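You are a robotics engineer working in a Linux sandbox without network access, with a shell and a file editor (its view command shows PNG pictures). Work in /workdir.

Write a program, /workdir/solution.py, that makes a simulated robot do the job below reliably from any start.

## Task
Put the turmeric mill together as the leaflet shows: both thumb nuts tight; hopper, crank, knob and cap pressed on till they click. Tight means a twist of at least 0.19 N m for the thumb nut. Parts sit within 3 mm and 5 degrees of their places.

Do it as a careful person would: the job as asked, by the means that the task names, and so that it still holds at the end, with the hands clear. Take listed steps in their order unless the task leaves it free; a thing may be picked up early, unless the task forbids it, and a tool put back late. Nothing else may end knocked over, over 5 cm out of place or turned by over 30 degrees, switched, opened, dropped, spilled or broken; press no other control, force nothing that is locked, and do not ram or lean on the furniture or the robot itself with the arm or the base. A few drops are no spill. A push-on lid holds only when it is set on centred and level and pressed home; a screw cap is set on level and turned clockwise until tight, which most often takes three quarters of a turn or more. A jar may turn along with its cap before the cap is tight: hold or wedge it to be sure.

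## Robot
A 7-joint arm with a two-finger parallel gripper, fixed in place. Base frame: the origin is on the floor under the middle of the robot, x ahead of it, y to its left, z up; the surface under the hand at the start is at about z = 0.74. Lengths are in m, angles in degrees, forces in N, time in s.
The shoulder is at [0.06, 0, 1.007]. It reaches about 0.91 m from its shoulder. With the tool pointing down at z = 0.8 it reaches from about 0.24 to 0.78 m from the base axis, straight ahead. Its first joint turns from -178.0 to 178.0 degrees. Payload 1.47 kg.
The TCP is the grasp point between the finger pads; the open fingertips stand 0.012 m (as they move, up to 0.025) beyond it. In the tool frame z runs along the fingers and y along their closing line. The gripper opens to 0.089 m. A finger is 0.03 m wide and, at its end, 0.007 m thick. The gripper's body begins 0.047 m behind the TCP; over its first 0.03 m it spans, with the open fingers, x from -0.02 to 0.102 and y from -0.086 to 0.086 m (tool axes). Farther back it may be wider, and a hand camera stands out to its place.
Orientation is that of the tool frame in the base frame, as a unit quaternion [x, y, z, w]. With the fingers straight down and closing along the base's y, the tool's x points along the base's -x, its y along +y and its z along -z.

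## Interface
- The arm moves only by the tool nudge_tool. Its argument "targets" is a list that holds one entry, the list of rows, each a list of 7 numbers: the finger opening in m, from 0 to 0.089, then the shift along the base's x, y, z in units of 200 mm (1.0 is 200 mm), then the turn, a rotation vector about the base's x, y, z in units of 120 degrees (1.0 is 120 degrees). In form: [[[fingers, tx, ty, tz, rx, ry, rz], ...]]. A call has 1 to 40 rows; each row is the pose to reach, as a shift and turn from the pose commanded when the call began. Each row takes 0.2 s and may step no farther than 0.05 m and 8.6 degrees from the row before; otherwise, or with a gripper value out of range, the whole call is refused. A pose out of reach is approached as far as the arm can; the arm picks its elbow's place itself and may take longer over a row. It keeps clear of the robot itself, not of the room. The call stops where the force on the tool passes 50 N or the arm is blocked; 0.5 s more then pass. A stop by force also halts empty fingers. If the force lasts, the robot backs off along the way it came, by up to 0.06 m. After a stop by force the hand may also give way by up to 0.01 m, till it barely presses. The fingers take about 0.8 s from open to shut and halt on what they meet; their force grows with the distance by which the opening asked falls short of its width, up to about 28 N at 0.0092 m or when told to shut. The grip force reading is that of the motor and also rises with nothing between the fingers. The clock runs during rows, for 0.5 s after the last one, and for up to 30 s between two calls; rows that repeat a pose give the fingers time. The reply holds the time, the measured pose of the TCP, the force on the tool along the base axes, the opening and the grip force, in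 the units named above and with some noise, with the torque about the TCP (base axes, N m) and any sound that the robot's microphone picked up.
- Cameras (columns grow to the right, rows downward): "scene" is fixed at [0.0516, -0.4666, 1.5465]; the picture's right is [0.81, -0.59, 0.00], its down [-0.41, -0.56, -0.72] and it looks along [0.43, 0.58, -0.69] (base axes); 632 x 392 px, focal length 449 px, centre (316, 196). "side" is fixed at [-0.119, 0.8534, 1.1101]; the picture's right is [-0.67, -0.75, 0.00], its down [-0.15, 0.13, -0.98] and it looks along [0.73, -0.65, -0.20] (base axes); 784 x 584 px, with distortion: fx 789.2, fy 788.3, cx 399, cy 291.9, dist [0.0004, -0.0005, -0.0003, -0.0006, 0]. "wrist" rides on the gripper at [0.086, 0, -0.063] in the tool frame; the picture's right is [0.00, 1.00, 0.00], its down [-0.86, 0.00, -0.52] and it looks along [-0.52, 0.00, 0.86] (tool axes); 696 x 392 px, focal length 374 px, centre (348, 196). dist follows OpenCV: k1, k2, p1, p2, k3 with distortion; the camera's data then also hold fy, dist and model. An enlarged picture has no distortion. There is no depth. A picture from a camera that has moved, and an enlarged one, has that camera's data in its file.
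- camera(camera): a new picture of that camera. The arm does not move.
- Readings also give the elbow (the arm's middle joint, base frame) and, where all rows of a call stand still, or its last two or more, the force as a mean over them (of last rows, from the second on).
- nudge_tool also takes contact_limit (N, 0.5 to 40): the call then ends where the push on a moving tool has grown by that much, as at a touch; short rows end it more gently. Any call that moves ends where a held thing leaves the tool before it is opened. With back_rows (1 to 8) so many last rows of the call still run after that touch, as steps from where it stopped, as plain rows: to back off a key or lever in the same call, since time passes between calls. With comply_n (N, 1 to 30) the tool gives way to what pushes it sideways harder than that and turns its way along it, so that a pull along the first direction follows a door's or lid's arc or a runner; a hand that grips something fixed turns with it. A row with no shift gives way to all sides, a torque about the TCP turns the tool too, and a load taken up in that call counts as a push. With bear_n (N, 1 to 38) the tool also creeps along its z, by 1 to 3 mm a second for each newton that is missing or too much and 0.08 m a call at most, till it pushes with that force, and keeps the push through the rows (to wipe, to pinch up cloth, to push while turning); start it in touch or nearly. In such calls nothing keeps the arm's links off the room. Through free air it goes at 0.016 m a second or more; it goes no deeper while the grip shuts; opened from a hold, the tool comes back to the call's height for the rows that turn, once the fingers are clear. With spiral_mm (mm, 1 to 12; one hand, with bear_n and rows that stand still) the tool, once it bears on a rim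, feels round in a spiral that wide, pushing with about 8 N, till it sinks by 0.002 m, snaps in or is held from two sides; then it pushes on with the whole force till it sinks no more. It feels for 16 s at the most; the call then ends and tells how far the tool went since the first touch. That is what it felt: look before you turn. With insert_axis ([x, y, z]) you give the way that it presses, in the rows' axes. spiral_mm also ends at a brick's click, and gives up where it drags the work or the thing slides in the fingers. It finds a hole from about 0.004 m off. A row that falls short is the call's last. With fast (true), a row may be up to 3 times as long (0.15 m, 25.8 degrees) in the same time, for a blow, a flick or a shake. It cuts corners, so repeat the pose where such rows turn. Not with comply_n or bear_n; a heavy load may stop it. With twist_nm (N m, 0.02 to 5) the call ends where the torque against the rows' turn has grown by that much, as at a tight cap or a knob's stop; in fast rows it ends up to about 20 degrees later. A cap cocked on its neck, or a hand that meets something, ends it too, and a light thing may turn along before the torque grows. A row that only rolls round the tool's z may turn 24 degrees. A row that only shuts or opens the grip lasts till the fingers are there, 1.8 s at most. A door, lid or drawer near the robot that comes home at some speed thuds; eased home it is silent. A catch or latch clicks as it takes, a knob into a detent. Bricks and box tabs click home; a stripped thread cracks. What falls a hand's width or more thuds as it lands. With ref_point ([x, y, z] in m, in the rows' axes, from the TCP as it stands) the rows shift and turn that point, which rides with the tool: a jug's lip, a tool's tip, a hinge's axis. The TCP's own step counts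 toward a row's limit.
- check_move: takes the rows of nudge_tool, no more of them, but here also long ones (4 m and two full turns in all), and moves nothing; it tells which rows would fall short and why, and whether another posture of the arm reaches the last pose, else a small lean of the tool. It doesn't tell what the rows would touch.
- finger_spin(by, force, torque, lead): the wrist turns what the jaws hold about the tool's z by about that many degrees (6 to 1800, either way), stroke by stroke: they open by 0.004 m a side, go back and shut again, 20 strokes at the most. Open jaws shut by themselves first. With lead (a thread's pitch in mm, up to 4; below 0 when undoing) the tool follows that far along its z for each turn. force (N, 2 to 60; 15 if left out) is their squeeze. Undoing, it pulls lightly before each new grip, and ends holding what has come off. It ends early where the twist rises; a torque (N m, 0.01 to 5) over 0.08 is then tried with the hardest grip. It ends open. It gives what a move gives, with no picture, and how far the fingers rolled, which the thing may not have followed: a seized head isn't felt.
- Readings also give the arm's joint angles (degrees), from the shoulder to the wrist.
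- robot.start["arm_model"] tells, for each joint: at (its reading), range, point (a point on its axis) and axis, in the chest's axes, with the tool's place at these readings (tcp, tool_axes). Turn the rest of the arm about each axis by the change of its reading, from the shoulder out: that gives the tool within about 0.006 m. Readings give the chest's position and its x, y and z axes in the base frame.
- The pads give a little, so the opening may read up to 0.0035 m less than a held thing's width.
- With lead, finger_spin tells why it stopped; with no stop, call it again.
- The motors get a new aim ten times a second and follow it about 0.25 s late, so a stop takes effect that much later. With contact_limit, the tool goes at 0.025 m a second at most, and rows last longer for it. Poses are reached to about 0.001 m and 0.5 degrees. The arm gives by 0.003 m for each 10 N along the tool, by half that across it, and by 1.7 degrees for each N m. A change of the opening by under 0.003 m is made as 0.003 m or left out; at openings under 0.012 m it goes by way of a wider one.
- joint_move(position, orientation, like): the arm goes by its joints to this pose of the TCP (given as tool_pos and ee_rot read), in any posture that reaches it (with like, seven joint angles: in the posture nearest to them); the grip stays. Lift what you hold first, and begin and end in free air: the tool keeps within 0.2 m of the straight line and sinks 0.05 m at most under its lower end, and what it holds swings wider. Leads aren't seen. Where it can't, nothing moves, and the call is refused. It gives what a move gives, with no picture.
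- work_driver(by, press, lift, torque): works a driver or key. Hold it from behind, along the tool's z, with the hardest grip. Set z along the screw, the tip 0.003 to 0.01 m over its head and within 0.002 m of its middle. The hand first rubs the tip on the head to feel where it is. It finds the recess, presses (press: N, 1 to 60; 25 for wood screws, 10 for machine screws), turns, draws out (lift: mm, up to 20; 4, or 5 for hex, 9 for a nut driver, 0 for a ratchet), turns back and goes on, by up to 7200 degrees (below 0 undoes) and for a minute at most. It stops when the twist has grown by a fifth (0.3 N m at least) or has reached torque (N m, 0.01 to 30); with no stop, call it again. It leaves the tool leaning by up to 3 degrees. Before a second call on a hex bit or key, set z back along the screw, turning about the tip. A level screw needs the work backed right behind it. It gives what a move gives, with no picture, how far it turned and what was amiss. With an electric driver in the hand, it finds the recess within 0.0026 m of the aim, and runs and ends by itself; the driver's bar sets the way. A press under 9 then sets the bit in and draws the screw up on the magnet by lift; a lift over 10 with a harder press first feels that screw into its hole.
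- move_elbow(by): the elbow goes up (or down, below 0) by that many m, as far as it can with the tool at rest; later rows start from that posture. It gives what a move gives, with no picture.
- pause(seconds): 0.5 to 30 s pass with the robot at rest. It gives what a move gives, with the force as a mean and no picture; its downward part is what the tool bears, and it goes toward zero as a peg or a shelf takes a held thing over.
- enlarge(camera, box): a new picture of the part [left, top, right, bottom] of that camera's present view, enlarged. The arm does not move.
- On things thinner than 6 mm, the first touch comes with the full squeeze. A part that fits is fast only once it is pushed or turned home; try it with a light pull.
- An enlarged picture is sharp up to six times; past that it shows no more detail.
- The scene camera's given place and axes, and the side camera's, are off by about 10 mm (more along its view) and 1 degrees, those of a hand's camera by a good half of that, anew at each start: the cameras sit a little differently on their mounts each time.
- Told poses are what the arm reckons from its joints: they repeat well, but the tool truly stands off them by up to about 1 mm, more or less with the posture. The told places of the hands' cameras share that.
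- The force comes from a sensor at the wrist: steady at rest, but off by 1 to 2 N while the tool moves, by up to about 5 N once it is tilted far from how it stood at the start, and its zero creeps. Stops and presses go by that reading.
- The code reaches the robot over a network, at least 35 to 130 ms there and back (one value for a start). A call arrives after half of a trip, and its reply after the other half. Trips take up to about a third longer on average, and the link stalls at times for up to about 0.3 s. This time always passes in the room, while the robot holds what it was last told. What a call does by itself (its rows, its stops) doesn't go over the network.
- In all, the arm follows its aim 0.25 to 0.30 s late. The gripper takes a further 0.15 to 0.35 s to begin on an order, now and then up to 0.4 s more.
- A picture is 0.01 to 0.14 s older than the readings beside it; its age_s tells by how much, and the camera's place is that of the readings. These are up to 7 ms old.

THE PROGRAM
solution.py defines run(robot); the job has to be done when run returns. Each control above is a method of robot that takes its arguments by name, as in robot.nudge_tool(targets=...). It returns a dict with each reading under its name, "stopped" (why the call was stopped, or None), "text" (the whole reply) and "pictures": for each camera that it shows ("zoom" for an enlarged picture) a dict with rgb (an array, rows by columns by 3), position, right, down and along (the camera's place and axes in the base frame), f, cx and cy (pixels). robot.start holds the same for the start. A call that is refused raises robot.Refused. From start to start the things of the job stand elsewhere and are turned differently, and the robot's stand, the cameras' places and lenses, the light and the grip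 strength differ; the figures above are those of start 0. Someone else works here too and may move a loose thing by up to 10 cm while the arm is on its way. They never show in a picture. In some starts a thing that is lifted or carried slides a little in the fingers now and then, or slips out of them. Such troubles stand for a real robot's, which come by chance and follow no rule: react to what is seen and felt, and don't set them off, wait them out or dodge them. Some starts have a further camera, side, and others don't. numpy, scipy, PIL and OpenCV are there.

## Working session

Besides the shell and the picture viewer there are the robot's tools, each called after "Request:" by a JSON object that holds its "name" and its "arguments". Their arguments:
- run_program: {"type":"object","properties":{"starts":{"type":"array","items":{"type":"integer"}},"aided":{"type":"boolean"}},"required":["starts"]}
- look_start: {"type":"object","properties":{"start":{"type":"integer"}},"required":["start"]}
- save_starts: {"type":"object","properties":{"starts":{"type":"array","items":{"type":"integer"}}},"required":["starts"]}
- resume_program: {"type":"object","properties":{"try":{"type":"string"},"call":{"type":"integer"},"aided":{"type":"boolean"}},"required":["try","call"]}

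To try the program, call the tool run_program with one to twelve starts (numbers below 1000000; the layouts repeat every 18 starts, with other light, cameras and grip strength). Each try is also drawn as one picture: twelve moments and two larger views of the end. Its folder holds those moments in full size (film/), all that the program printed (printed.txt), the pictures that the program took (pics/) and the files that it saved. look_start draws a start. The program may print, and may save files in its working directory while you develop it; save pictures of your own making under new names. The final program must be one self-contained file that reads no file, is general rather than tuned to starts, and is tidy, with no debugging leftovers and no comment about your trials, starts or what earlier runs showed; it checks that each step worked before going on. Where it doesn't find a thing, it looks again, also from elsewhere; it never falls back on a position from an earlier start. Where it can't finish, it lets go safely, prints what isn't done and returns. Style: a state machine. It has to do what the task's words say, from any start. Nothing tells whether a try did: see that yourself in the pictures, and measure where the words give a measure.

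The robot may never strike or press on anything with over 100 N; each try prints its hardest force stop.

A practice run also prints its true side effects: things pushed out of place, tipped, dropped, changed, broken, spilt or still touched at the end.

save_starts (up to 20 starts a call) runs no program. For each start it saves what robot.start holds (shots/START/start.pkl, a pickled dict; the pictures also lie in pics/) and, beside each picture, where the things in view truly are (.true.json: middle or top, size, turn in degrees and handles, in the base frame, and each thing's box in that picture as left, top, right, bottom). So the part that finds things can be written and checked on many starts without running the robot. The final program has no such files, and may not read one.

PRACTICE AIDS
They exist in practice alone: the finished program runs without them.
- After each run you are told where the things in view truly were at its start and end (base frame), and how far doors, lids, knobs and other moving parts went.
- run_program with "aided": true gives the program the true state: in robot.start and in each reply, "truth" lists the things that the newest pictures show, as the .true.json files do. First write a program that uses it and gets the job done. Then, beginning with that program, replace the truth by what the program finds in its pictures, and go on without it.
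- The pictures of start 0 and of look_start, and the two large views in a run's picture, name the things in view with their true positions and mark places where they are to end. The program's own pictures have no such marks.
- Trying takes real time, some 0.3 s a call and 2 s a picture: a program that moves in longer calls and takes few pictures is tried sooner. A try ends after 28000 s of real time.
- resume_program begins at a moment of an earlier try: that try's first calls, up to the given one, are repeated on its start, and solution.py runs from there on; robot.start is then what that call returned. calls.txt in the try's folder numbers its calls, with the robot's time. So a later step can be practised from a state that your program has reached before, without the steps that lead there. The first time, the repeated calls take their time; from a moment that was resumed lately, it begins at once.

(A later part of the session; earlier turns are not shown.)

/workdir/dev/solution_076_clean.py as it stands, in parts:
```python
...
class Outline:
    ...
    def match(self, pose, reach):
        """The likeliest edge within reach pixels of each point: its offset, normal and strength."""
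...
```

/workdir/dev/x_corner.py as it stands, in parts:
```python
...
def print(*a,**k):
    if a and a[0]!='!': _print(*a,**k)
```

```bash
cd /workdir && cat dev/t_state.py; cat dev/x_dev.py | head -150; ls runs/076_start113 | head; ls runs/076_start113/pics | wc -l
```

```text
# offline: rebuild an Assembly from a saved state
exec(open('/workdir/dev/meas.py').read())
import time,json,glob
class Fk:
    class Refused(Exception): pass
    def __init__(s,n): s.start=pickle.load(open(f'/workdir/shots/0/start.pkl','rb'))
def state(run,call):
    P=pickle.load(open(f'/workdir/runs/{run}/state.pkl','rb')); S=P['states']; k=max(k for k in S if k<=call); st=S[k]
    f=Fk(0); f.start.update(st['start']); s=Assembly(f); b=s.bench; a=s.arm
    b.things=[Thing(KINDS[n],Pose(p,R_),sc,lo) for n,p,R_,sc,lo in st['things']]; b.mill=b.fitted(MILL); b.surveyed=True; b.table_z=st['z']; b.table_shade=st['shade']; b.clutter=st['clutter']
    b.fallen={KINDS[n] for n in st['fallen']}; s.todo=JOBS[len(JOBS)-st['todo']:]; b.wanted=Counter([HOLDER]+[j.kind for j in s.todo])
    a.mount.p,a.mount.R=st['mount']; a.aim=Pose(*st['aim']); s.P=P; s.dir=f'/workdir/runs/{run}'
    return s
def view(s,call):
    from PIL import Image
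    n,p,R,f,c,o=next(v for v in s.P['views'] if v[0]==call)
    for g in sorted(glob.glob(s.dir+'/pics/*.json')):
        j=json.load(open(g))
        if np.allclose(j['position'],p,atol=2e-4) and abs(j['f']-f)<.1 and abs(j['cx']-.5-c[0])<.1:
            return View(dict(j,rgb=np.array(Image.open(g[:-4]+'png').convert('RGB'))),s.arm.mount,o)

import pickle,time,traceback
np.set_printoptions(suppress=True,linewidth=200)
def log(*a):
    s=' '.join(str(np.round(x,2)) if isinstance(x,(np.ndarray,float,np.floating)) else str(x) for x in a); open('log.txt','a').write(s+'\n')
def dump(v): return dict(rgb=v.rgb,position=v.told.p,right=v.told.R[:,0],down=v.told.R[:,1],along=v.told.R[:,2],f=v.f,cx=v.centre[0]+.5,cy=v.centre[1]+.5)
NS=[0]; A=[None]; LAST={}; NCALL=[0]
def snap(name,view,items=()):
    im=(255*(view.rgb/255.)**0.75).astype(np.uint8)
    for sh,pose,*scr in items:
        o=Outline(view,sh,pose,scr[0] if scr else ())
        for u in o.pixels(pose)[0]: cv2.circle(im,(int(round(u[0]*16)),int(round(u[1]*16))),10,(255,0,255),-1,cv2.LINE_AA,4)
    NS[0]+=1; cv2.imwrite(f's{NS[0]:03d}_{name.replace(" ","_")}.jpg',im[:,:,::-1]); return f's{NS[0]:03d}'
def wrapm(cls,name,after=None,before=None):
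    f=getattr(cls,name)
    def g(self,*a,**k):
        c=before(self,*a,**k) if before else None
        r=f(self,*a,**k)
        if after: after(self,r,c,*a,**k)
        return r
    g.__name__=name; setattr(cls,name,g)
def where():
    a=A[0]; p=(a.hand.pose.p if a.hand.part else a.arm.pose.outer([0,0,tip_length(a.arm.width)]))
    return ((a.bench.mill.pose.inner(p) if a.bench.mill else p)/MM).round(1)
def _look(s,v,c,*a,**k):
    LAST['view']=v; NCALL[0]+=1
    LAST.setdefault('views',[]).append((NCALL[0],v.told.p,v.told.R,v.f,v.centre,v.opening))
wrapm(Arm,'look',_look)
def _call(s,r,c,control,aim=None,**k):
    NCALL[0]+=1; x=s.reading; opts={n:v for n,v in k.items() if n in('contact_limit','bear_n','spiral_mm')}
    extra={n:v for n,v in x.items() if n in('heard','fingers rolled')}
    if r or extra or opts or (np.linalg.norm(s.force)>4 and not LAST.get("quiet")): log('   #%d'%NCALL[0],control[:6],*opts.values(),'t',x['time_s'],where(),'F',s.force,'w',round(s.width*1000,1),(r or '')[:60],extra or '')
wrapm(Arm,'call',_call)
for n in 'survey choose search approach set_down lower_in slide_in tighten release check press tick_off inspect recover give_up take_again put_back turn_crank push_scoop press_again'.split():
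    def _b(s,n=n):
        if n=='recover' or n=='give_up':
            log('!!',n,s.trouble,'#%d'%NCALL[0],s.arm.reading['time_s'],where()); print('!',int(s.arm.reading['time_s']),s.job.kind.name if s.todo else '',s.trouble[:70])
        elif n not in('choose','tick_off','release','check'): log(' ' if n!='approach' else '==',n.replace('approach','pick'),s.move.part.kind.name if s.move else '','#%d'%NCALL[0],'t',s.arm.reading['time_s'],*((s.move.part.pose.p.round(3).tolist(),'tilt',round(s.move.part.tilt),'lean',s.move.grip.lean,'cost',s.move.grip.cost,'seat' if s.move.to_seat else s.move.goal.p) if n=='approach' else ()))
        if n in('choose',): savestate(s)
    wrapm(Assembly,n,before=_b)
KINDS={k.name:k for k in [MILL,LEAFLET,HOLDER]+[j.kind for j in JOBS]}
def savestate(s):
    b=s.bench; a=s.arm
    LAST.setdefault('states',{})[NCALL[0]]=dict(things=[(t.kind.name,t.pose.p,t.pose.R,t.score,t.loose) for t in b.things],flags=[(t.studied,t.leaning) for t in b.things],z=b.table_z,shade=b.table_shade,clutter=b.clutter,fallen=[k.name for k in b.fallen],todo=len(s.todo),mount=(a.mount.p,a.mount.R),offset=np.median(a.offsets,0),aim=(a.aim.p,a.aim.R),opening=a.opening,start={n:s.robot.start[n] for n in('arm_model','chest position')})
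def _cal(s,r,c): log('mount',s.arm.mount.p/MM,turn_vector(s.arm.mount.R),'mill',s.mill.pose.p/MM,s.mill.pose.yaw,s.mill.score)
wrapm(Bench,'calibrate',_cal)
def _stock(s,r,c,views,**k):
    new=[t for t in s.things if t not in c]; gone=[t for t in c if t not in s.things]
    f=lambda T:' '.join(f'{t.kind.name[:9]}({t.middle[0]:.2f},{t.middle[1]:.2f}{",T%d"%round(t.tilt) if t.tilt>20 else ""}){t.score:.2f}' for t in T)
    if new or gone: log('  stock +',f(new),'-',f(gone),snap('stock',views[-1],[(t.shape,t.pose) for t in s.things if t.loose]) if views else '')
wrapm(Bench,'take_stock',_stock,lambda s,v,**k:list(s.things))
wrapm(Bench,'find_clutter',lambda s,r,c,v:log('clutter',len(s.clutter),'near',int((s.clutter[:,1]>-.4).sum()),'leaflet',[(t.pose.p.round(3),round(t.score,2)) for t in s.things if t.kind is LEAFLET]))
wrapm(Bench,'follow_leaflet',lambda s,r,c,v:[log('  LEAFLET moved',(t.pose.p-c[0].p)/MM,t.pose.yaw-c[0].yaw) for t in s.things if t.kind is LEAFLET and t.pose is not c[0]],lambda s,v:[t.pose for t in s.things if t.kind is LEAFLET])
wrapm(Bench,'examine',lambda s,r,c,t:log('  found',(t.pose.p-c.p)/MM,turn_vector(t.pose.R@c.R.T).round(1),r,snap(t.kind.name+'_hover',LAST['view'],[(t.shape,t.pose,s.screens([LAST['view']],t))])),lambda s,t:t.pose)
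wrapm(Bench,'study',lambda s,r,c,t:log('  study',t.kind.name,'#%d'%NCALL[0],t.middle.round(3).tolist(),'tilt',round(c),'->',round(t.tilt),'LEANING'*int(t.leaning),r,snap(t.kind.name+'_study',LAST['view'],[(t.shape,t.pose,s.screens([LAST['view']],t))])),lambda s,t:t.tilt)
wrapm(Hand,'regard',lambda s,r,c,*a,**k:log('  inhand',(s.grasp.outer(s.grip.point)-c.outer(s.grip.point))/MM,turn_vector(s.grasp.R@c.R.T).round(1),_fit([LAST['view']],s.part.shape,LAST['view'].tool@s.grasp,(.01,)*6,(.5,),s.bench.screens([LAST['view']]))[1],'' if r else 'ASKEW',where(),snap(s.part.kind.name+'_hand',LAST['view'],[(s.part.shape,LAST['view'].tool@s.grasp,s.bench.screens([LAST['view']]))])),lambda s,*a,**k:s.grasp)
wrapm(Bench,'locate',lambda s,r,c,t,V,rises:log('  measure',t.kind.name,len(V),s.mill.pose.R.T@(r[0].p-t.pose.p)/MM,turn_vector(r[0].R@t.pose.R.T).round(1),r[1],snap(t.kind.name+'_seat',V[-1],[(t.shape,r[0],s.screens(V,t))])))
wrapm(Bench,'follow_crank',lambda s,r,c,t:log('  follow',t.kind.name,r,s.mill.pose.inner(t.pose.p)/MM,t.pose.yaw-s.mill.pose.yaw,snap('follow',LAST['view'],[(t.shape,t.pose)])))
def _pass(s,r,c,rows,*a):
    LAST['tried']=LAST.get('tried',0)+1
    if r: log('  route',LAST.pop('tried'),len(rows),'z',round((rows[len(rows)//3].p[2]-TABLE_Z)*1000),'cpu',time.process_time()-LAST['t0'])
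wrapm(Planner,'passable',_pass); wrapm(Planner,'convey',before=lambda s,*a:LAST.update(t0=time.process_time(),tried=0))
wrapm(Planner,'travel',before=lambda s,g,b,p,load=None:load and log('  HIGH carry',LAST.get('tried')))
_fit=fit
def fit(views,shape,pose,*a,**k):
    r=_fit(views,shape,pose,*a,**k)
    if LAST.get('sight') is not None and shape is not A[0].hand.part.shape: LAST['sight'].append((views[0],shape,r,a[2]))
    return r
def _sight(s,way,c):
    L=LAST.pop('sight'); L=L[:1]+sorted(L[1:],key=lambda x:np.linalg.norm((x[2][0].p-way(185).p)[:2]))[:1]; log('  sight',s.bench.mill.pose.inner(way(s.job.entry).p)/MM,[round(r[1],2) for _,_,r,_ in L],snap(s.job.kind.name+'_sight',L[-1][0],[(L[-1][1],L[-1][2][0],L[-1][3])]))
wrapm(Assembly,'sight',_sight,lambda s:LAST.update(sight=[]))
def _swing(s,r,c,goal,j):
    K=s.kinematics; M=[K.forward(q)[0].p for q in np.radians(np.linspace(c[0],j,13))]; bend=np.linalg.norm(M-np.linspace(M[0],M[-1],13),axis=1).max()
    LAST.setdefault('stages',[]).append((NCALL[0],c[0],j,s.joints,s.reading['time_s']-c[1],bend,LAST.get('room'),LAST['control']))
    if LAST['control']!='joint_move': log('  REFUSED #%d'%NCALL[0],'from',c[0],'like',j.round(1),'got',s.joints)
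wrapm(Arm,'swing',_swing,lambda s,*a:(s.joints,s.reading['time_s']))
wrapm(Arm,'call',before=lambda s,control,*a,**k:LAST.update(control=control))
wrapm(Planner,'swing_room',lambda s,r,*a:LAST.update(room=r))
wrapm(Planner,'travel',lambda s,r,c,*a:LAST['cross']>1 and log('  REPLAN',LAST['cross']),lambda s,*a:LAST.update(cross=0))
def _cross(s,*a):
    LAST['cross']=LAST.get('cross',0)+1
    if LAST['cross']>1: log('  again: real',s.arm.joints,'nominal',s.kinematics.solve(s.arm.aim),'end',LAST['way'][3],'gap',LAST['way'][0]/MM,LAST['room']/MM,'z',s.arm.aim.p[2])
wrapm(Planner,'crossing',lambda s,r,*a:LAST.update(way=r),_cross)
wrapm(Arm,'raise_elbow',lambda s,r,c:r is not False and r is not np.False_ and log('  ELBOW',c[0],'->',s.joints,'nominal',s.kinematics.solve(s.aim),round(s.reading['time_s']-c[1],1),s.pose.gap(c[2]),r),lambda s:(s.joints,s.reading['time_s'],s.pose))
wrapm(Planner,'rebend',lambda s,r,c,*a:log('  REBEND',c,'->',s.arm.joints,s.arm.pose.p),lambda s,*a:s.arm.joints)
RESUME=None
def resumed(robot):
    import base64,zlib
    st=pickle.loads(zlib.decompress(base64.b64decode(RESUME)))
    class R:
        start={**st['start'],**robot.start,**{k:v for k,v in robot.camera(camera='wrist').items() if k=='pictures' or k not in robot.start}}
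        def __getattr__(s,n): return getattr(robot,n)
    s=Assembly(R()); b=s.bench; a=s.arm; NCALL[0]=st['call']+1
    b.things=[Thing(KINDS[n],Pose(p,R_),sc,lo) for n,p,R_,sc,lo in st['things']]; [(setattr(t,'studied',f[0]),setattr(t,'leaning',f[1])) for t,f in zip(b.things,st.get('flags',()))]; b.mill=b.fitted(MILL); b.surveyed=True; b.table_z=st['z']; b.table_shade=st['shade']; b.clutter=st['clutter']
    b.fallen={KINDS[n] for n in st['fallen']}; s.todo=JOBS[len(JOBS)-st['todo']:]; b.wanted=Counter([HOLDER]+[j.kind for j in s.todo])
    a.mount.p,a.mount.R=st['mount']; a.offsets=[st['offset']]*5; a.aim=Pose(*st['aim']) if st['exact'] else a.pose; a.opening=st['opening'] if st['exact'] else a.width
    s.survey=s.choose; return s
def run(robot):
    A[0]=s=Assembly(robot) if not RESUME else resumed(robot); t=time.process_time()
    try: s.run()
    except Exception: log(traceback.format_exc()); print(traceback.format_exc()[-300:])
    log('END t',s.arm.reading['time_s'],'cpu',time.process_time()-t,'todo',len(s.todo))
    pickle.dump(dict(states=LAST.get('states'),views=LAST.get('views'),stages=LAST.get('stages')),open('state.pkl','wb'))
calls.txt
film
film.png
log.txt
pics
printed.txt
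s001_stock.jpg
s002_ring_burr_hover.jpg
s003_ring_burr_hand.jpg
s004_ring_burr_sight.jpg
378
```

```bash
cd /workdir && cat dev/p8_job.py
```

```text
# ---------------------------------------------------------------- the job

@dataclass
class Move:
    """A part, how to take it and where to bring it: to its seat, or to a spot on the table, where it comes to rest."""
    part: Thing
    grip: Grip
    goal: Pose
    rest: Pose = None
    origin: Pose = None
    felt_in: bool = False

    @property
    def to_seat(self):
        return self.rest is None


class Assembly:
    """The state machine. Each state is a method that returns the next one; a setback leads to recover."""

    MOST_SETBACKS = 8
    MOST_APPROACHES = 24
    TIGHT = 0.3
    HARDEST_PRESS = 42

    def __init__(self, robot):
        self.robot = robot
        self.arm = Arm(robot)
        self.planner = Planner(self.arm)
        self.bench = Bench(self.arm, self.planner)
        self.hand = Hand(self.arm, self.planner, self.bench)
        self.todo = list(JOBS)
        self.subject = self.move = None
        self.missed = None
        self.trouble = None
        self.tight = False
        self.setbacks = self.approaches = self.pushes = 0

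    def run(self):
        state = self.survey
        while state:
            try:
                state = state()
            except (Setback, self.robot.Refused) as trouble:
                self.trouble = str(trouble)
                self.setbacks += 1
                state = self.recover if self.setbacks <= self.MOST_SETBACKS else self.give_up

    @property
    def job(self):
        return self.todo[0]

    @property
    def clicks(self):
        return self.arm.sounds.count("snap") + self.arm.sounds.count("click")

    def at_height(self, pose, z):
        """The pose moved straight up or down, till its foot is z mm over the table."""
        return pose.shifted(UP * (self.bench.table_z + z * MM - pose.p[2]))

    def height(self, pose):
        return (pose.p[2] - self.bench.table_z) / MM

    # ------------------------------------------------------------ finding a part

    def survey(self):
        self.bench.survey()
        return self.choose

    def choose(self):
        """Settles what to pick up next."""
        if not self.todo:
            return self.inspect
        self.move = None
        if self.approaches > self.MOST_APPROACHES:
            self.trouble = f"the {self.job.kind.name} could not be brought to its place"
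            return self.give_up
        parts = self.bench.loose(self.job.kind)
        if not parts:
            return self.search
        self.subject = part = parts[0]
        if part.kind in self.bench.fallen and self.unsure(part):
            return self.study
        if self.job.kind is KNOB and part.tilt < 20 and not self.bench.follow_crank(self.bench.fitted(CRANK)):
            raise Setback("the crank is not to be made out")
        blockers = self.in_lane() if self.job.kind is SCOOP else []
        if blockers:
            self.subject = part = blockers[0]
            self.move = self.move_aside(part)
        else:
            self.move = self.first_move(part, [part]) or self.make_room(part)
        if self.move:
            return self.approach
        return self.study if self.unsure(part) else self.push_out

    def unsure(self, part):
        return not part.studied and not self.bench.in_holder(part)

    def study(self):
        """Makes sure of a part that may have fallen, or lies in a tight place, before the hand comes near it."""
        part = self.subject
        self.approaches += 1
        if self.bench.study(part) > 0.18:
            return self.choose
        self.doubt(part)
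        return self.search

    def doubt(self, part):
        """Strikes a part off the stock, to be looked for afresh."""
        if part in self.bench.things:
            self.bench.things.remove(part)
        self.bench.mistaken.append(part)
        self.missed = part.kind, part.middle

    def search(self):
        """Looks for a missing part: where it was last, then all over the table, from two sets of places."""
        bench = self.bench
        kind, point = self.missed or (self.job.kind, None)
        self.missed = None
        seen = []
        for views in bench.searches(point):
            bench.take_stock(views)
            if sum(thing.score > 0.32 for thing in bench.loose(kind)) >= bench.wanted[kind]:
                return self.choose
            bench.fallen.add(kind)
            seen += views
        if not bench.trace(kind, seen):
            bench.take_stock(seen, picky=False)
        if not bench.loose(self.job.kind):
            self.setbacks += 3
            raise Setback(f"the {self.job.kind.name} is nowhere to be seen")
        return self.choose

    # ------------------------------------------------------------ planning a move

    def in_lane(self):
        """The parts that lie where the scoop is slid in."""
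        lane = Shape(box(-34, 34, -165, 0, 7, 80))
        return [thing for thing in self.bench.things if thing.loose and thing.kind.holds and thing.kind is not SCOOP
                and lane.contains(self.bench.mill.pose.inner(thing.points), 0).any()]

    def move_to_seat(self, part, but):
        """A move that takes a part straight to its seat, or None. The things in but are no obstacles."""
        job, points = self.job, self.bench.points(*but)
        for grip in self.planner.grips(part, job.kind.holds[:1], job.leans if part.tilt < 20 else ALL_LEANS, points):
            moves = []
            for yaw, lean in itertools.product(job.yaws, grip.leans_for(0)):
                spin = Pose(R=tool_attitude(yaw, lean) @ grip.tool.R.T).yaw
                if job.kind.period and abs(wrap(spin, job.kind.period)) > 3 or job.kind is THUMB_NUT and abs(lean) > 2:
                    continue
                seat = self.bench.seat(job) @ upright(np.zeros(3), spin - wrap(spin, job.kind.period or 1))
                tool = self.at_height(seat, job.release) @ grip.tool
                joints = self.planner.posture(tool, hand_boxes(grip.width + 8 * MM), points, -1 * MM)
                above = self.arm.kinematics.solve(self.at_height(seat, job.entry + job.kind.sag + 30) @ grip.tool)
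                if joints is not None and above is not None:
                    moves.append((abs(joints[6]) + 100 * len(moves) * (yaw == 270), len(moves), Move(part, grip, seat)))
            if moves:
                return min(moves)[2]
        return None

    def set_downs(self, part, tilt, but):
        """Yields moves that put a part on a free spot of the table with this tilt (None: as it is).

        A squat part may be let go somewhat short of that tilt, and then settles by itself.
        """
        points = self.bench.points(*but)
        spots = self.bench.free_spots(part, points)
        leans = ALL_LEANS if part.tilt > 20 else range(0, 51, 10)
        grips = (self.planner.grips(part, part.kind.holds, leans, points)
                 or self.planner.grips(part, part.kind.holds, ALL_LEANS, points, (-9, 0, 9))
                 or self.planner.grips(part, (), leans[::2], points))
        for short, grip in itertools.product((0,) if tilt is None or part.kind is KNOB else (0, 15), grips):
            taken = tilt_and_yaw(grip.on(part).R)[1]
            yaws = sorted(range(-300, -59, 30), key=lambda yaw: abs(wrap(yaw - taken)))
            for lean, spot, yaw in itertools.product(grip.leans_for(tilt, short), spots, yaws):
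                goal, rest = (resting(part.shape, tool_attitude(yaw, angle) @ grip.tool.R.T, spot)
                              for angle in (lean - math.copysign(short, lean), lean))
                strain = self.planner.strain(goal @ grip.tool, grip.opening, points, 0.06)
                if strain is not None and strain < 2.5:
                    yield Move(part, grip, goal, rest)

    def roll_backs(self, part, but):
        """Yields moves that roll a bar toward its foot: the hand lets it go tipped sideways, and it settles from there."""
        points = self.bench.points(*but)
        grips = self.planner.grips(part, (), range(-30, 46, 15), points)
        for grip, spot, yaw, roll in itertools.product(grips, self.bench.free_spots(part, points),
                                                       (-180, -135, -225, -90, -270), (40, -40)):
            R, further = (turn(angle * level(yaw)) @ tool_attitude(yaw, grip.lean) @ grip.tool.R.T
                          for angle in (roll, 2 * roll))
            goal, opening = resting(part.shape, R, spot), grip.width + 8 * MM
            goal = goal.shifted(max(spot[2] - lowest(hand_boxes(opening), goal @ grip.tool).min(), 0) * UP)
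            strain = self.planner.strain(goal @ grip.tool, opening, points, 0.06)
            if R[2, 2] > part.pose.axis[2] + 0.2 and strain is not None and strain < 2.5:
                yield Move(part, grip, goal, resting(part.shape, further, spot))

    def move_aside(self, part):
        return next(self.set_downs(part, None, [part]), None)

    def move_nearer(self, part, stops, but):
        """The first move of a way to the seat with so many stops on the table, or None."""
        if stops == 0:
            return self.move_to_seat(part, but)
        lower = [tilt for tilt in {0, *part.kind.tilts} if quarter_turns(part.kind, tilt) == part.quarter_turns - 1]
        found = []
        for tilt in lower + [None] * (part.quarter_turns < stops):
            for move in itertools.islice(self.set_downs(part, tilt, but), 12):
                then = self.move_nearer(part.at(move.rest), stops - 1, but)
                if then:
                    found.append((then.grip.cost - abs(then.grip.lean) / 10, len(found), move))
                    if found[-1][0] < 1.2 or len(found) > 5 or stops > 1:
                        break
            if found:
                return min(found)[2]
        return None

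    def first_move(self, part, but):
        """The first move of the way to the seat with the fewest stops, or None.

        A leaning part is put down first: about as it lies or, where that has not helped, as upright as can be.
        """
        if part.rolled:
            moves = self.roll_backs(part, but)
        elif part.leaning:
            wanted = part.tilt if self.approaches < 8 else 0
            tilts = [90] if part.kind is SPINDLE else sorted(part.kind.tilts, key=lambda tilt: abs(tilt - wanted))
            moves = (move for tilt in (*tilts, None) for move in self.set_downs(part, tilt, but))
        else:
            moves = (self.move_nearer(part, part.quarter_turns + more, but) for more in range(3))
        return next(filter(None, moves), None)

    def make_room(self, part):
        """A move that takes away a neighbour which is in the way, or None."""
        near = [thing for thing in self.bench.things if thing.loose and thing.kind.holds and thing is not part]
        near.sort(key=lambda thing: cdist(thing.points[::5], part.points[::5]).min())
        for count, thing in enumerate(near[:3], 1):
            if self.first_move(part, [part, *near[:count]]):
                return self.move_aside(thing)
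        return None

    # ------------------------------------------------------------ moving a part

    def approach(self):
        """Goes over the part and looks whether all is as planned. One picture tells too little of a leaning part."""
        arm, bench, part, grip = self.arm, self.bench, self.move.part, self.move.grip
        self.approaches += 1
        expected, planned = part.pose, grip.on(part)
        rise = hover_height(part, planned)
        self.planner.set_fingers(grip.opening, bench.points())
        self.planner.failed.append(planned)
        self.planner.travel(planned.shifted(rise * UP), hand_boxes(arm.opening), bench.points())
        self.planner.failed.pop()
        if part.leaning:
            return self.pick
        bench.take_stock([arm.look()])
        found = bench.nearest(part)
        support = bench.examine(found) if found else 0
        if support < 0.4:
            self.doubt(found or part)
            return self.search
        if support < found.kind.plain and not found.studied:
            bench.fallen.add(found.kind)
            return self.choose
        part = self.move.part = found
        part.pose = part.like(expected)
        if not part.pose.near(expected, 0.015, 12):
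            return self.choose
        if self.planner.strain(grip.on(part), grip.opening, bench.points(part), rise - 0.015) is None:
            self.planner.failed.append(planned)
            return self.choose
        return self.pick

    def pick(self):
        part = self.move.part
        self.hand.grasp_at(part, self.move.grip)
        aside = self.planner.way_out(part, self.bench.points())
        self.move.origin = part.pose.shifted(aside)
        self.hand.lift(aside)
        self.arm.sounds = ""
        if not self.move.to_seat:
            return self.set_down
        return self.slide_in if part.kind is SCOOP else self.lower_in

    def set_down(self):
        """Puts the part in the hand on the table, or the spindle back into its holder."""
        hand, goal, part = self.hand, self.move.goal, self.hand.part
        hand.carry(goal.shifted((15 + 1.5 * part.kind.sag) * MM * UP))
        hand.regard()
        hand.move(goal.shifted(-1.5 * MM * UP), step=0.005, contact_limit=2)
        hand.let_go(0.02 + np.ptp(part.at(goal).points[:, 2]))
        part.pose, part.studied = self.move.rest, False
        return self.choose

    def push_out(self):
        """Pushes a part that the jaws cannot get round into the open, with the shut fingers."""
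        arm, bench, part = self.arm, self.bench, self.subject
        self.approaches += 1
        way = None if bench.in_holder(part) else self.planner.push(part, bench.points(part))
        if way is None:
            self.doubt(part)
            raise Setback(f"there is no way to take the {part.kind.name}")
        tool, shift = way
        self.planner.set_fingers(0, bench.points())
        self.planner.travel(tool.shifted(0.04 * UP), hand_boxes(0), bench.points())
        self.planner.failed.append(tool)
        if not arm.line(tool, step=0.005, contact_limit=4):
            arm.shift(shift, step=0.004, contact_limit=4)
        arm.shift(0.04 * UP)
        bench.things.remove(part)
        bench.fallen.add(part.kind)
        self.missed = part.kind, part.middle + shift
        return self.search

    def vantage(self, higher):
        """Where the part waits over its seat: the nearest place from which it leaves its peg in view."""
        hand, job, mill = self.hand, self.job, self.bench.mill.pose
        reach = job.peg.play * MM if job.peg is FREE_SPINDLE_END else 0
        tops = self.at_height(self.move.goal, job.entry + 5).p + [reach * level(angle) for angle in range(0, 360, 45)]
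        for rise, aside in ((14, 0), (22, 0), (28, 0), (28, 24)):
            pose = self.at_height(self.move.goal, job.entry + job.kind.sag + rise + higher)
            pose = pose.shifted(aside * MM * mill.R[:, 1])
            eye = (hand.grasp.inverse() @ self.arm.hand_camera).p
< truncated lines 324-336 >
...t is seen, and then draws the peg into line.
        """
        bench, job = self.bench, self.job
        view = self.arm.look()
        load = (self.hand.part.shape, self.hand.pose)
        mill, support = fit([view], MILL.shape, bench.mill.pose, (1, 1, 0.5, 0, 0, 0.2), (2, 1.2, 0.7),
                            [*bench.screens([view], bench.mill), load])
        mill = mill if support > 0.4 else bench.mill.pose
        seat = mill @ bench.mill.pose.inverse() @ self.move.goal
        sway = bench.sway(job.peg, self.at_height(seat, job.entry).p, load) if job.peg else np.zeros(3)
        return lambda z: seat.shifted((z - job.seat[2]) * MM * UP + ramp(job.entry - z, 24, 8) * sway)

    def lower_in(self):
        """Lowers the part into its place. Where it catches, the hand looks again, and then feels round as well."""
        hand, job = self.hand, self.job
        for attempt in range(4):
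            if attempt:
                hand.move(self.at_height(hand.pose, job.entry + 10), step=0.01)
            hand.carry(self.vantage(3 * attempt))
            self.regard(suspicious=attempt > 1)
            way = self.sight()
            hand.move(way(job.entry + job.kind.sag + 3))
            if self.sink(way, feel=attempt > 0):
                return self.tighten if job.kind is THUMB_NUT else self.release
        raise Setback(f"the {job.kind.name} does not go in")

    def sink(self, way, feel):
        """Pushes the part lightly down its way. Tells whether it got as deep as it should, and not beside its place."""
        hand, release = self.hand, self.job.release
        for push in range(2 + feel):
            if push == 2:
                self.arm.stand(3, bear_n=9, spiral_mm=2.5, insert_axis=[0, 0, -1])
                hand.check()
            now = self.height(hand.pose)
            aside = (hand.pose.p - way(now).p) * [1, 1, 0] * (push == 2)
            if np.linalg.norm(aside) > 5 * MM:
                return False
            hand.follow([way(z).shifted(aside) for z in (*np.arange(now - 4, release, -4), release)], contact_limit=6)
            if self.height(hand.pose) < release + 2.5:
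                return True
        if self.height(hand.pose) < release + 12:
            hand.regard(suspicious=True)
        return self.height(hand.pose) < release + 2.5

    def slide_in(self):
        """Slides the scoop between its rails, up to the stop; it feels to both sides for the gap."""
        hand, job = self.hand, self.job
        ahead, right = self.bench.mill.pose.R[:, 1], self.bench.mill.pose.R[:, 0]
        hand.carry(self.move.goal.shifted(-0.076 * ahead + 0.012 * UP))
        self.regard()
        seat = self.sight()(job.seat[2] + 2)
        for aside in np.r_[0:2:0.4, 0:-3:-0.4, 2:3:0.4] * MM:
            hand.move(seat.shifted(-0.075 * ahead + aside * right), step=0.005)
            hand.move(seat.shifted(-0.06 * ahead + aside * right), step=0.003, contact_limit=3)
            if np.dot(seat.p - hand.pose.p, ahead) < 0.065:
                hand.move(seat.shifted(0.012 * ahead + aside * right), step=0.005, contact_limit=6)
                break
        if np.dot(seat.p - hand.pose.p, ahead) > 4 * MM:
            raise Setback("the scoop does not slide in")
        self.arm.shift(-0.5 * MM * ahead - 2.5 * MM * UP, step=0.002, contact_limit=3)
        return self.release

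    def tighten(self):
        """Turns the nut down its thread till it is tight on the bridge."""
        for _ in range(6):
            stopped = self.arm.call("finger_spin", by=1800, force=15, torque=self.TIGHT, lead=1)
            self.arm.opening = self.arm.width
            if stopped:
                break
        self.tight = "twist" in (stopped or "")
        return self.release

    def release(self):
        hand, job, part = self.hand, self.job, self.hand.part
        tips = lowest(hand_boxes(self.arm.width), self.arm.pose).min()
        hand.let_go(max(self.bench.table_z + (job.entry + 12) * MM - tips, 0.03))
        part.pose, part.loose = self.move.goal, False
        self.move.felt_in = "thud" not in self.arm.sounds
        return self.check

    # ------------------------------------------------------------ checking and pressing

    def check(self):
        """Looks whether the part sits in its place."""
        job, part, seat = self.job, self.move.part, self.move.goal
        part.pose = seat
        short = 72 if job.kind is SCOOP else (job.release + 4 if self.move.felt_in else job.entry) - job.seat[2]
        pose = self.bench.measure(part, short)
        if pose is None:
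            self.bench.things.remove(part)
            part.loose, self.missed = True, (part.kind, part.middle)
            raise Setback(f"the {job.kind.name} is not on the mill")
        part.pose = pose
        if job.press and self.clicks:
            return self.tick_off
        if self.seated(part.pose) and (self.tight or job.kind is not THUMB_NUT):
            return self.press if job.press else self.tick_off
        self.setbacks += 1
        self.trouble = f"the {job.kind.name} does not sit right"
        return self.take_again if self.setbacks <= self.MOST_SETBACKS else self.give_up

    def seated(self, pose):
        """Whether a pose is the seat's. A part that is still to be pressed home stands a little higher."""
        offset = self.move.goal.inner(pose.p) / MM
        aside = 2 if self.job.kind is SCOOP else 8 if self.job.kind is KNOB else 3
        return math.hypot(*offset[:2]) < aside and offset[2] < (5 if self.job.press else 2.5)

    def take_again(self):
        """Takes hold of the part where it sits on the mill."""
        arm, job, part, grip = self.arm, self.job, self.move.part, self.move.grip
        tool = grip.on(part)
        rise = hover_height(part, tool) if job.kind is SCOOP else (job.entry + 30 - self.height(part.pose)) * MM
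        self.planner.set_fingers(grip.width + 8 * MM, self.bench.points())
        self.planner.travel(tool.shifted(rise * UP), hand_boxes(arm.opening), self.bench.points())
        self.hand.grasp_at(part, grip)
        self.move.felt_in = False
        if job.kind is THUMB_NUT:
            return self.tighten
        self.withdraw()
        return self.slide_in if part.kind is SCOOP else self.lower_in

    def withdraw(self):
        """Draws the part in the hand out of the mill, the way it went in."""
        hand, job, seat = self.hand, self.job, self.move.goal
        offset = self.bench.mill.pose.R.T @ (hand.pose.p - seat.p)
        if job.kind is SCOOP:
            if offset[1] > -0.07 and abs(offset[0]) < 0.01 and offset[2] < 0.02:
                hand.move(hand.pose.shifted(MM * UP - (0.076 + offset[1]) * seat.R[:, 1]), step=0.01)
        elif np.linalg.norm(offset[:2]) < 0.02 and self.height(hand.pose) < job.entry + 10:
            hand.move(self.at_height(hand.pose, job.entry + 14), step=0.005, contact_limit=15)

    def bear_on(self, part, press, clicks):
        """Presses on a part with the fingertips, ever harder till so many clicks are heard. Tells if it bore them."""
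        arm, mill = self.arm, self.bench.mill.pose
        top = part.pose.p + press.top * MM * UP - press.front * MM * mill.R[:, 1]
        if press.lean:
            # Leaning fingers push the near rim toward the axis as well, so that the part does not tip.
            R, way = tool_attitude(mill.yaw - 90, press.lean), -UP
        else:
            # A loaded arm gives outward as well as upward, which this slant makes up for.
            yaw = min((mill.yaw, mill.yaw + 180), key=lambda yaw: abs(wrap(yaw - tilt_and_yaw(arm.aim.R)[1])))
            R, way = tool_attitude(yaw), 0.37 * unit((arm.kinematics.shoulder - top) * [1, 1, 0]) - UP
        self.planner.set_fingers(press.opening * MM, self.bench.points())
        tool = Pose(top - tip_length(arm.opening) * R[:, 2], R)
        self.planner.travel(tool.shifted(0.025 * UP), hand_boxes(arm.opening), self.bench.points())
        arm.line(tool.shifted(-MM * UP), step=0.004, contact_limit=3)
        touch = arm.aim
        for depth in range(6, 43, 3):
            stopped = arm.line(touch.shifted(depth * MM * way), step=0.002)
            borne = depth < 9 or arm.force[2] > 3
            if stopped or self.clicks >= clicks or np.linalg.norm(arm.force) > self.HARDEST_PRESS or not borne:
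                break
        arm.line(touch, step=0.006, rest=0)
        arm.line(tool.shifted(0.03 * UP))
        return borne

    def press(self):
        """Presses the part home."""
        self.move.felt_in = self.bear_on(self.move.part, self.job.press, 1)
        if not self.clicks:
            raise Setback(f"the {self.job.kind.name} did not click")
        return self.check

    def press_again(self):
        """Presses home what was heard to pop off. The cap takes the crank down with it."""
        pops, self.arm.pops, self.arm.sounds = self.arm.pops, 0, ""
        for job in JOBS:
            if job.kind in (CAP, KNOB) and self.clicks < pops:
                self.bear_on(self.bench.fitted(job.kind), job.press, pops)
        if self.clicks < pops:
            print("Not done: a part that popped off has not clicked home again.")
        return self.inspect

    def tick_off(self):
        self.move.part.pose = self.move.goal
        self.bench.wanted[self.todo.pop(0).kind] -= 1
        self.setbacks = self.approaches = 0
        self.tight, self.planner.failed = False, []
        return self.choose

    def inspect(self):
        """A last look at the two parts that are still free to move: the crank with its knob, and the scoop."""
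        bench, self.move = self.bench, None
        knob, scoop = bench.fitted(KNOB), bench.fitted(SCOOP)
        seen = bench.follow_crank(knob)
        if seen and self.arm.pops:
            return self.press_again
        astray = math.dist(bench.mill.pose.inner(knob.pose.p)[:2] / MM, (PIN_X, 0))
        if seen and astray > (2.4 if self.approaches else 1.6) and self.approaches < 3:
            self.approaches += 1
            return self.turn_crank
        scoop.pose = seat = bench.seat(next(job for job in JOBS if job.kind is SCOOP))
        scoop.pose = bench.measure(scoop, 40) or seat
        short = math.inf if scoop.pose is seat else scoop.pose.gap(seat)[0] / MM
        if short > 2 and self.pushes < 2:
            self.pushes += 1
            return self.push_scoop
        amiss = [name for name, good in (("crank", seen and astray < 3), ("scoop", short < 2.5)) if not good]
        print(f"Not seen in its place at the end: {', '.join(amiss)}." if amiss else "The mill is put together.")
        return self.stand_clear

    def stand_clear(self):
        """Draws the hand up and away from the mill."""
        point = self.bench.mill.pose.outer([0, -0.1, 0])
        with contextlib.suppress(Setback, self.robot.Refused):
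            self.bench.stand_off(point, 0.48, [(-180, 15), (-180, 25)])
        return None

    def guide(self, part, shifts, leans=(0,), offsets=(0,)):
        """Takes a fitted part and moves it through these shifts, or till it meets a stop."""
        arm, bench = self.arm, self.bench
        for grip in self.planner.grips(part, part.kind.holds[:1], leans, bench.points(part), offsets)[:1]:
            self.planner.set_fingers(grip.opening, bench.points())
            self.planner.travel(grip.on(part).shifted(0.04 * UP), hand_boxes(grip.opening), bench.points())
            self.hand.grasp_at(part, grip)
            start = arm.aim
            arm.send([start.shifted(shift) for shift in (*shifts, shifts[-1])], contact_limit=8)
            self.hand.let_go(0.04)
            part.loose = False

    def turn_crank(self):
        """Brings the crank into line by its knob, and pushes the spindle upright within its play."""
        mill, knob, crank = self.bench.mill.pose, self.bench.fitted(KNOB), self.bench.fitted(CRANK)
        angle = -heading(mill.inner(knob.pose.p))
        arc = [knob.pose.turned(gone * UP, mill.p).p for gone in np.linspace(0, angle, 3 + int(abs(angle) / 3))]
        arc += list(np.linspace(arc[-1], mill.outer([(PIN_X - 1) * MM, 0, mill.inner(knob.pose.p)[2]]), 3))
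        self.guide(knob, arc - arc[0])
        knob.pose, crank.pose = upright(arc[-1]), upright(crank.pose.p, mill.yaw)
        return self.inspect

    def push_scoop(self):
        """Pushes the scoop back to its stop."""
        mill, scoop = self.bench.mill.pose, self.bench.fitted(SCOOP)
        reach = 0.015 - mill.inner(scoop.pose.p)[1]
        self.guide(scoop, np.arange(0, reach + 4 * MM, 4 * MM)[:, None] * mill.R[:, 1], range(30, 60, 5), (-9, 0, 9))
        return self.inspect

    # ------------------------------------------------------------ when something goes wrong

    def recover(self):
        """Finds the state from which the job goes on."""
        arm, hand, bench, move = self.arm, self.hand, self.bench, self.move
        if not bench.surveyed:
            return self.survey
        if move:
            bench.fallen.add(move.part.kind)
            move.part.studied = False
        if hand.holds:
            return self.put_back
        lost, hand.part = hand.part, None
        if lost:
            last = arm.pose @ hand.grasp
            arm.set_opening(move.grip.width + 8 * MM)
            if move.to_seat and np.linalg.norm((last.p - move.goal.p)[:2]) < (0.06 if lost.kind is SCOOP else 0.01):
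                lost.pose, lost.loose = move.goal, False
                bench.things.append(lost)
            else:
                self.missed = lost.kind, last.p
        arm.shift(0.03 * UP)
        if move and not move.part.loose:
            return self.check
        return self.search if self.missed else self.choose

    def put_back(self):
        """Returns the part in the hand to where it was taken from. A spindle that hangs askew is laid on bare table."""
        move, bench, hand = self.move, self.bench, self.hand
        if move.to_seat:
            self.withdraw()
        goal = rest = move.origin
        if bench.in_holder(move.part.at(goal)) and not hand.regard():
            for spot in bench.free_spots(move.part, bench.points())[:1]:
                yaw = heading(spot - self.arm.kinematics.shoulder) - 180
                goal, rest = (resting(SPINDLE.shape, tool_attitude(yaw, lean) @ hand.grasp.R, spot) for lean in (50, 90))
        self.move = Move(move.part, move.grip, goal, rest, move.origin)
        return self.set_down

    def give_up(self):
        """Puts down what the hand holds, draws it clear and tells what is left."""
        try:
            if self.hand.holds:
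                self.put_back()
                self.set_down()
            self.arm.shift(0.05 * UP)
        except (Setback, self.robot.Refused) as trouble:
            print(f"The hand could not be cleared: {trouble}.")
        left = [job.kind.name for job in self.todo] or ["the last look"]
        print(f"Stopped: {self.trouble}. Not done: {', '.join(left)}.")
        return None


def run(robot):
    Assembly(robot).run()
```

```bash
cd /workdir && python3 - <<'E'
import glob,re,collections
import numpy as np
for f in sorted(glob.glob('runs/0[4-7]*_start*/log.txt')):
    cur='';out=[];first=True
    for l in open(f):
        m=re.match(r'== pick (.*?) #',l)
        if m: cur=m.group(1);first=True
        m=re.match(r'\s+inhand \[(.*?)\] \[(.*?)\] ([\d.]+) (ASKEW)?',l)
        if m and first:
            first=False
            v=np.array(m.group(1).split(),float)
            if m.group(4): out.append(cur[:5]+':ASK')
            elif abs(v[0])>1.5 or abs(v[2])>1.6: out.append(f'{cur[:5]}:{v[0]:.1f},{v[2]:.1f}')
    if len(out)>1: print(f.split('/')[1],' '.join(out))
E
```

```text
045_start10 scoop:ASK scoop:ASK
045_start7 scoop:ASK scoop:ASK
059_start60 bush:ASK bush:2.2,1.9
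071_start97 crank:0.0,2.2 crank:0.0,2.3 crank:ASK crank:-0.0,1.8
076_start113 hoppe:ASK hoppe:-3.4,0.0 bush:ASK bush:ASK bush:-2.4,-0.0 finen:ASK finen:ASK finen:-4.1,-0.0 cap:-2.7,0.0
076_start117 ring :-2.2,-0.8 crank:-2.1,-0.0 hoppe:-2.0,-0.4 bush:-2.5,-0.0 thumb:ASK thumb:-2.4,-0.0 finen:-2.2,-0.8 crank:-2.7,0.0 cap:-3.8,1.5 cap:-3.6,1.8 cap:-1.9,-0.0 knob:-2.6,-0.0
```

```bash
cd /workdir && python3 - <<'E'
import glob,re,collections
import numpy as np
rows=[]
for f in sorted(glob.glob('runs/0[4-7]*_start*/log.txt')):
    cur='';out=[];first=True;mount=None
    for l in open(f):
        m=re.match(r'mount \[(.*?)\] \[(.*?)\] mill \[(.*?)\]',l)
        if m: mount=np.array((m.group(1)+' '+m.group(2)+' '+m.group(3)).split(),float)
        m=re.match(r'== pick (.*?) #',l)
        if m: cur=m.group(1);first=True
        m=re.match(r'\s+inhand \[(.*?)\] \[(.*?)\] ([\d.]+) (ASKEW)?',l)
        if m and first:
            first=False
            v=np.array(m.group(1).split(),float)
            if not m.group(4) and cur in('bush','spacer','cap','fineness ring','cone burr','hopper','ring burr'): out.append(v[0])
    if len(out)>4 and mount is not None: rows.append((f.split('/')[1],mount,np.median(out)))
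rows.sort(key=lambda r:r[1][1])
for n,m,x in rows: print(n,m[:6],m[8],round(x,2))
E
```

```text
071_start103 [-0.38 -7.87  3.9  -0.35  0.48 -0.31] 740.78 0.06
064_start89 [-9.87 -5.72 15.07  0.26  0.19 -0.03] 740.21 -0.1
046_start61 [ 1.46 -5.48 -6.17  0.39  0.06  0.58] 740.59 -0.15
071_start96 [ 0.19 -4.67 -0.81  0.33  0.81 -0.54] 740.3 -0.09
042_start48 [-4.26 -4.39 -3.25 -0.61  0.5   0.55] 740.68 0.07
046_start62 [ 5.47 -3.64 -6.42 -0.25  0.14 -0.01] 740.55 0.01
046_start69 [-0.84 -3.28  2.82  0.11 -0.51  0.45] 740.55 0.03
076_start111 [ 4.18 -3.21 -6.38  0.6  -0.46 -0.43] 740.48 -0.24
064_start88 [-2.1  -2.95 -0.83 -0.07  0.27  0.09] 740.68 -0.04
076_start110 [-0.37 -2.94  5.48  0.48 -0.06  0.07] 740.07 -0.07
076_start116 [ 4.98 -2.92  3.34 -0.03  0.32  0.55] 740.22 0.09
046_start64 [-1.68 -2.85 -1.2  -0.15  0.84  0.09] 740.02 0.08
076_start106 [ 2.25 -2.7   0.35 -0.54  0.24  0.12] 738.89 -0.33
046_start68 [ 1.66 -2.62  1.22 -0.51  0.19  0.18] 740.01 0.12
042_start57 [-5.82 -2.59 15.04  0.28  0.29 -0.06] 740.06 -0.26
071_start101 [-0.65 -2.5  -2.43 -0.27  0.07  0.02] 740.56 0.06
042_start51 [-6.15 -2.48 -1.35 -0.11 -0.25  0.26] 740.91 -0.07
048_start78 [ 0.56 -2.44 -1.4   0.01  0.39 -0.2 ] 740.19 -0.09
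064_start86 [-1.22 -2.14  8.14  0.44  0.07 -0.11] 740.41 0.07
064_start84 [-4.24 -2.   -2.19 -0.42  0.96 -0.49] 739.73 0.07
071_start98 [-1.2  -1.39 -3.44  0.1  -0.72  0.19] 740.63 -0.05
071_start104 [ 0.6  -1.37 -4.06 -1.04  0.36 -0.29] 739.52 -0.27
046_start63 [-7.73 -1.   -0.64 -0.06 -0.3  -0.15] 740.68 -0.15
064_start82 [-2.97 -0.67  2.77 -0.63 -0.09  0.61] 740.37 0.0
064_start91 [-3.07 -0.63 -5.46  0.37 -0.18  0.2 ] 740.47 -0.04
042_start56 [-1.3  -0.61 -6.23 -0.53  0.13  0.  ] 740.73 -0.11
071_start94 [-12.01  -0.48   5.13   0.02   0.8   -0.03] 739.73 -0.17
076_start108 [ 0.24 -0.39 -5.4   0.15 -0.26 -0.4 ] 740.12 -0.02
046_start58 [ 0.26 -0.34 -2.19 -0.29  0.19  0.04] 740.39 0.07
042_start47 [ 4.24 -0.23 -6.19 -0.08  0.35 -0.07] 740.54 0.06
064_start92 [-0.32 -0.16  1.72 -0.47  0.31  0.14] 740.4 0.01
042_start50 [-0.32 -0.04  7.41  0.55  0.01  0.01] 740.07 -0.04
071_start102 [ 8.06 -0.01  4.14 -0.24  0.23 -0.49] 739.83 -0.18
042_start53 [11.16  0.34 -5.54  0.45 -0.28 -0.17] 741.08 -0.42
042_start46 [-2.2   0.52 -0.02  0.16  0.59 -0.5 ] 740.64 0.03
042_start49 [-0.7   0.54  4.28 -0.19  0.18  0.01] 740.78 -0.16
071_start95 [-1.8   0.81 -4.43  0.1   0.33 -0.88] 740.67 -0.13
071_start105 [ 3.900e-01  8.700e-01 -1.168e+01 -1.000e-02  6.300e-01 -3.600e-01] 741.76 0.11
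046_start59 [-1.36  0.95 -0.89  0.17  0.53  0.32] 740.33 -0.05
071_start100 [ 7.94  1.02 -4.13  0.4  -0.2  -0.12] 740.73 0.06
071_start99 [-0.26  1.27 -0.1   0.76  0.17 -0.37] 740.41 -0.02
076_start112 [ 3.2   1.44  4.15 -0.16  0.04 -0.32] 740.1 0.03
064_start85 [ 0.42  1.61 -8.91  0.19 -0.05 -0.15] 740.05 0.03
071_start97 [ 4.51  1.96 -8.16 -0.2   0.18  0.05] 740.89 -0.16
076_start114 [-2.6   2.12 -0.06  0.19 -0.18 -0.81] 740.17 0.0
046_start67 [ 1.27  2.56 -9.18 -0.4   0.31  0.55] 741.46 0.11
064_start93 [-3.03  2.6  -7.02  0.47  0.24 -0.4 ] 740.32 -0.25
046_start65 [-5.3   2.97 -7.9   0.35  0.2  -0.34] 740.71 -0.11
046_start66 [-3.7   3.05  1.93 -0.19  0.12 -0.32] 740.36 -0.17
042_start55 [ -3.27   3.11 -15.52   0.36   0.31   0.13] 740.34 0.4
076_start109 [-4.15  4.09 -1.81 -0.04 -0.2  -0.1 ] 740.45 -0.04
064_start83 [-2.17  4.42 -3.69  0.17  0.33  0.72] 740.41 -0.09
076_start115 [-4.54  4.68 -3.23  0.25 -0.22  0.29] 740.6 0.08
046_start60 [0.34 5.25 7.73 0.05 0.06 0.02] 740.39 -0.01
064_start90 [-3.4   5.38 -8.96  0.46  0.71 -0.03] 740.33 -0.18
076_start107 [ 0.64  5.98  3.49 -0.11  0.2  -0.28] 740.97 -0.18
042_start54 [ 4.43  6.52  8.78  0.18 -0.02 -0.42] 741.41 -0.14
064_start87 [-0.68  7.28 -4.67  0.77  0.76 -0.55] 739.94 -0.2
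076_start117 [-2.67  9.22 10.62  0.06  0.34 -0.02] 740.07 -2.1
076_start113 [ 3.85  9.42  3.67  0.03 -0.29 -0.16] 740.13 -1.92
```

Request:
{"name": "save_starts", "arguments": {"starts": [113,117]}}

```text
shots/113: start.pkl, pics/000_scene.true.json, pics/000_wrist.true.json, pics/000_side.true.json
shots/117: start.pkl, pics/000_scene.true.json, pics/000_wrist.true.json, pics/000_side.true.json
```

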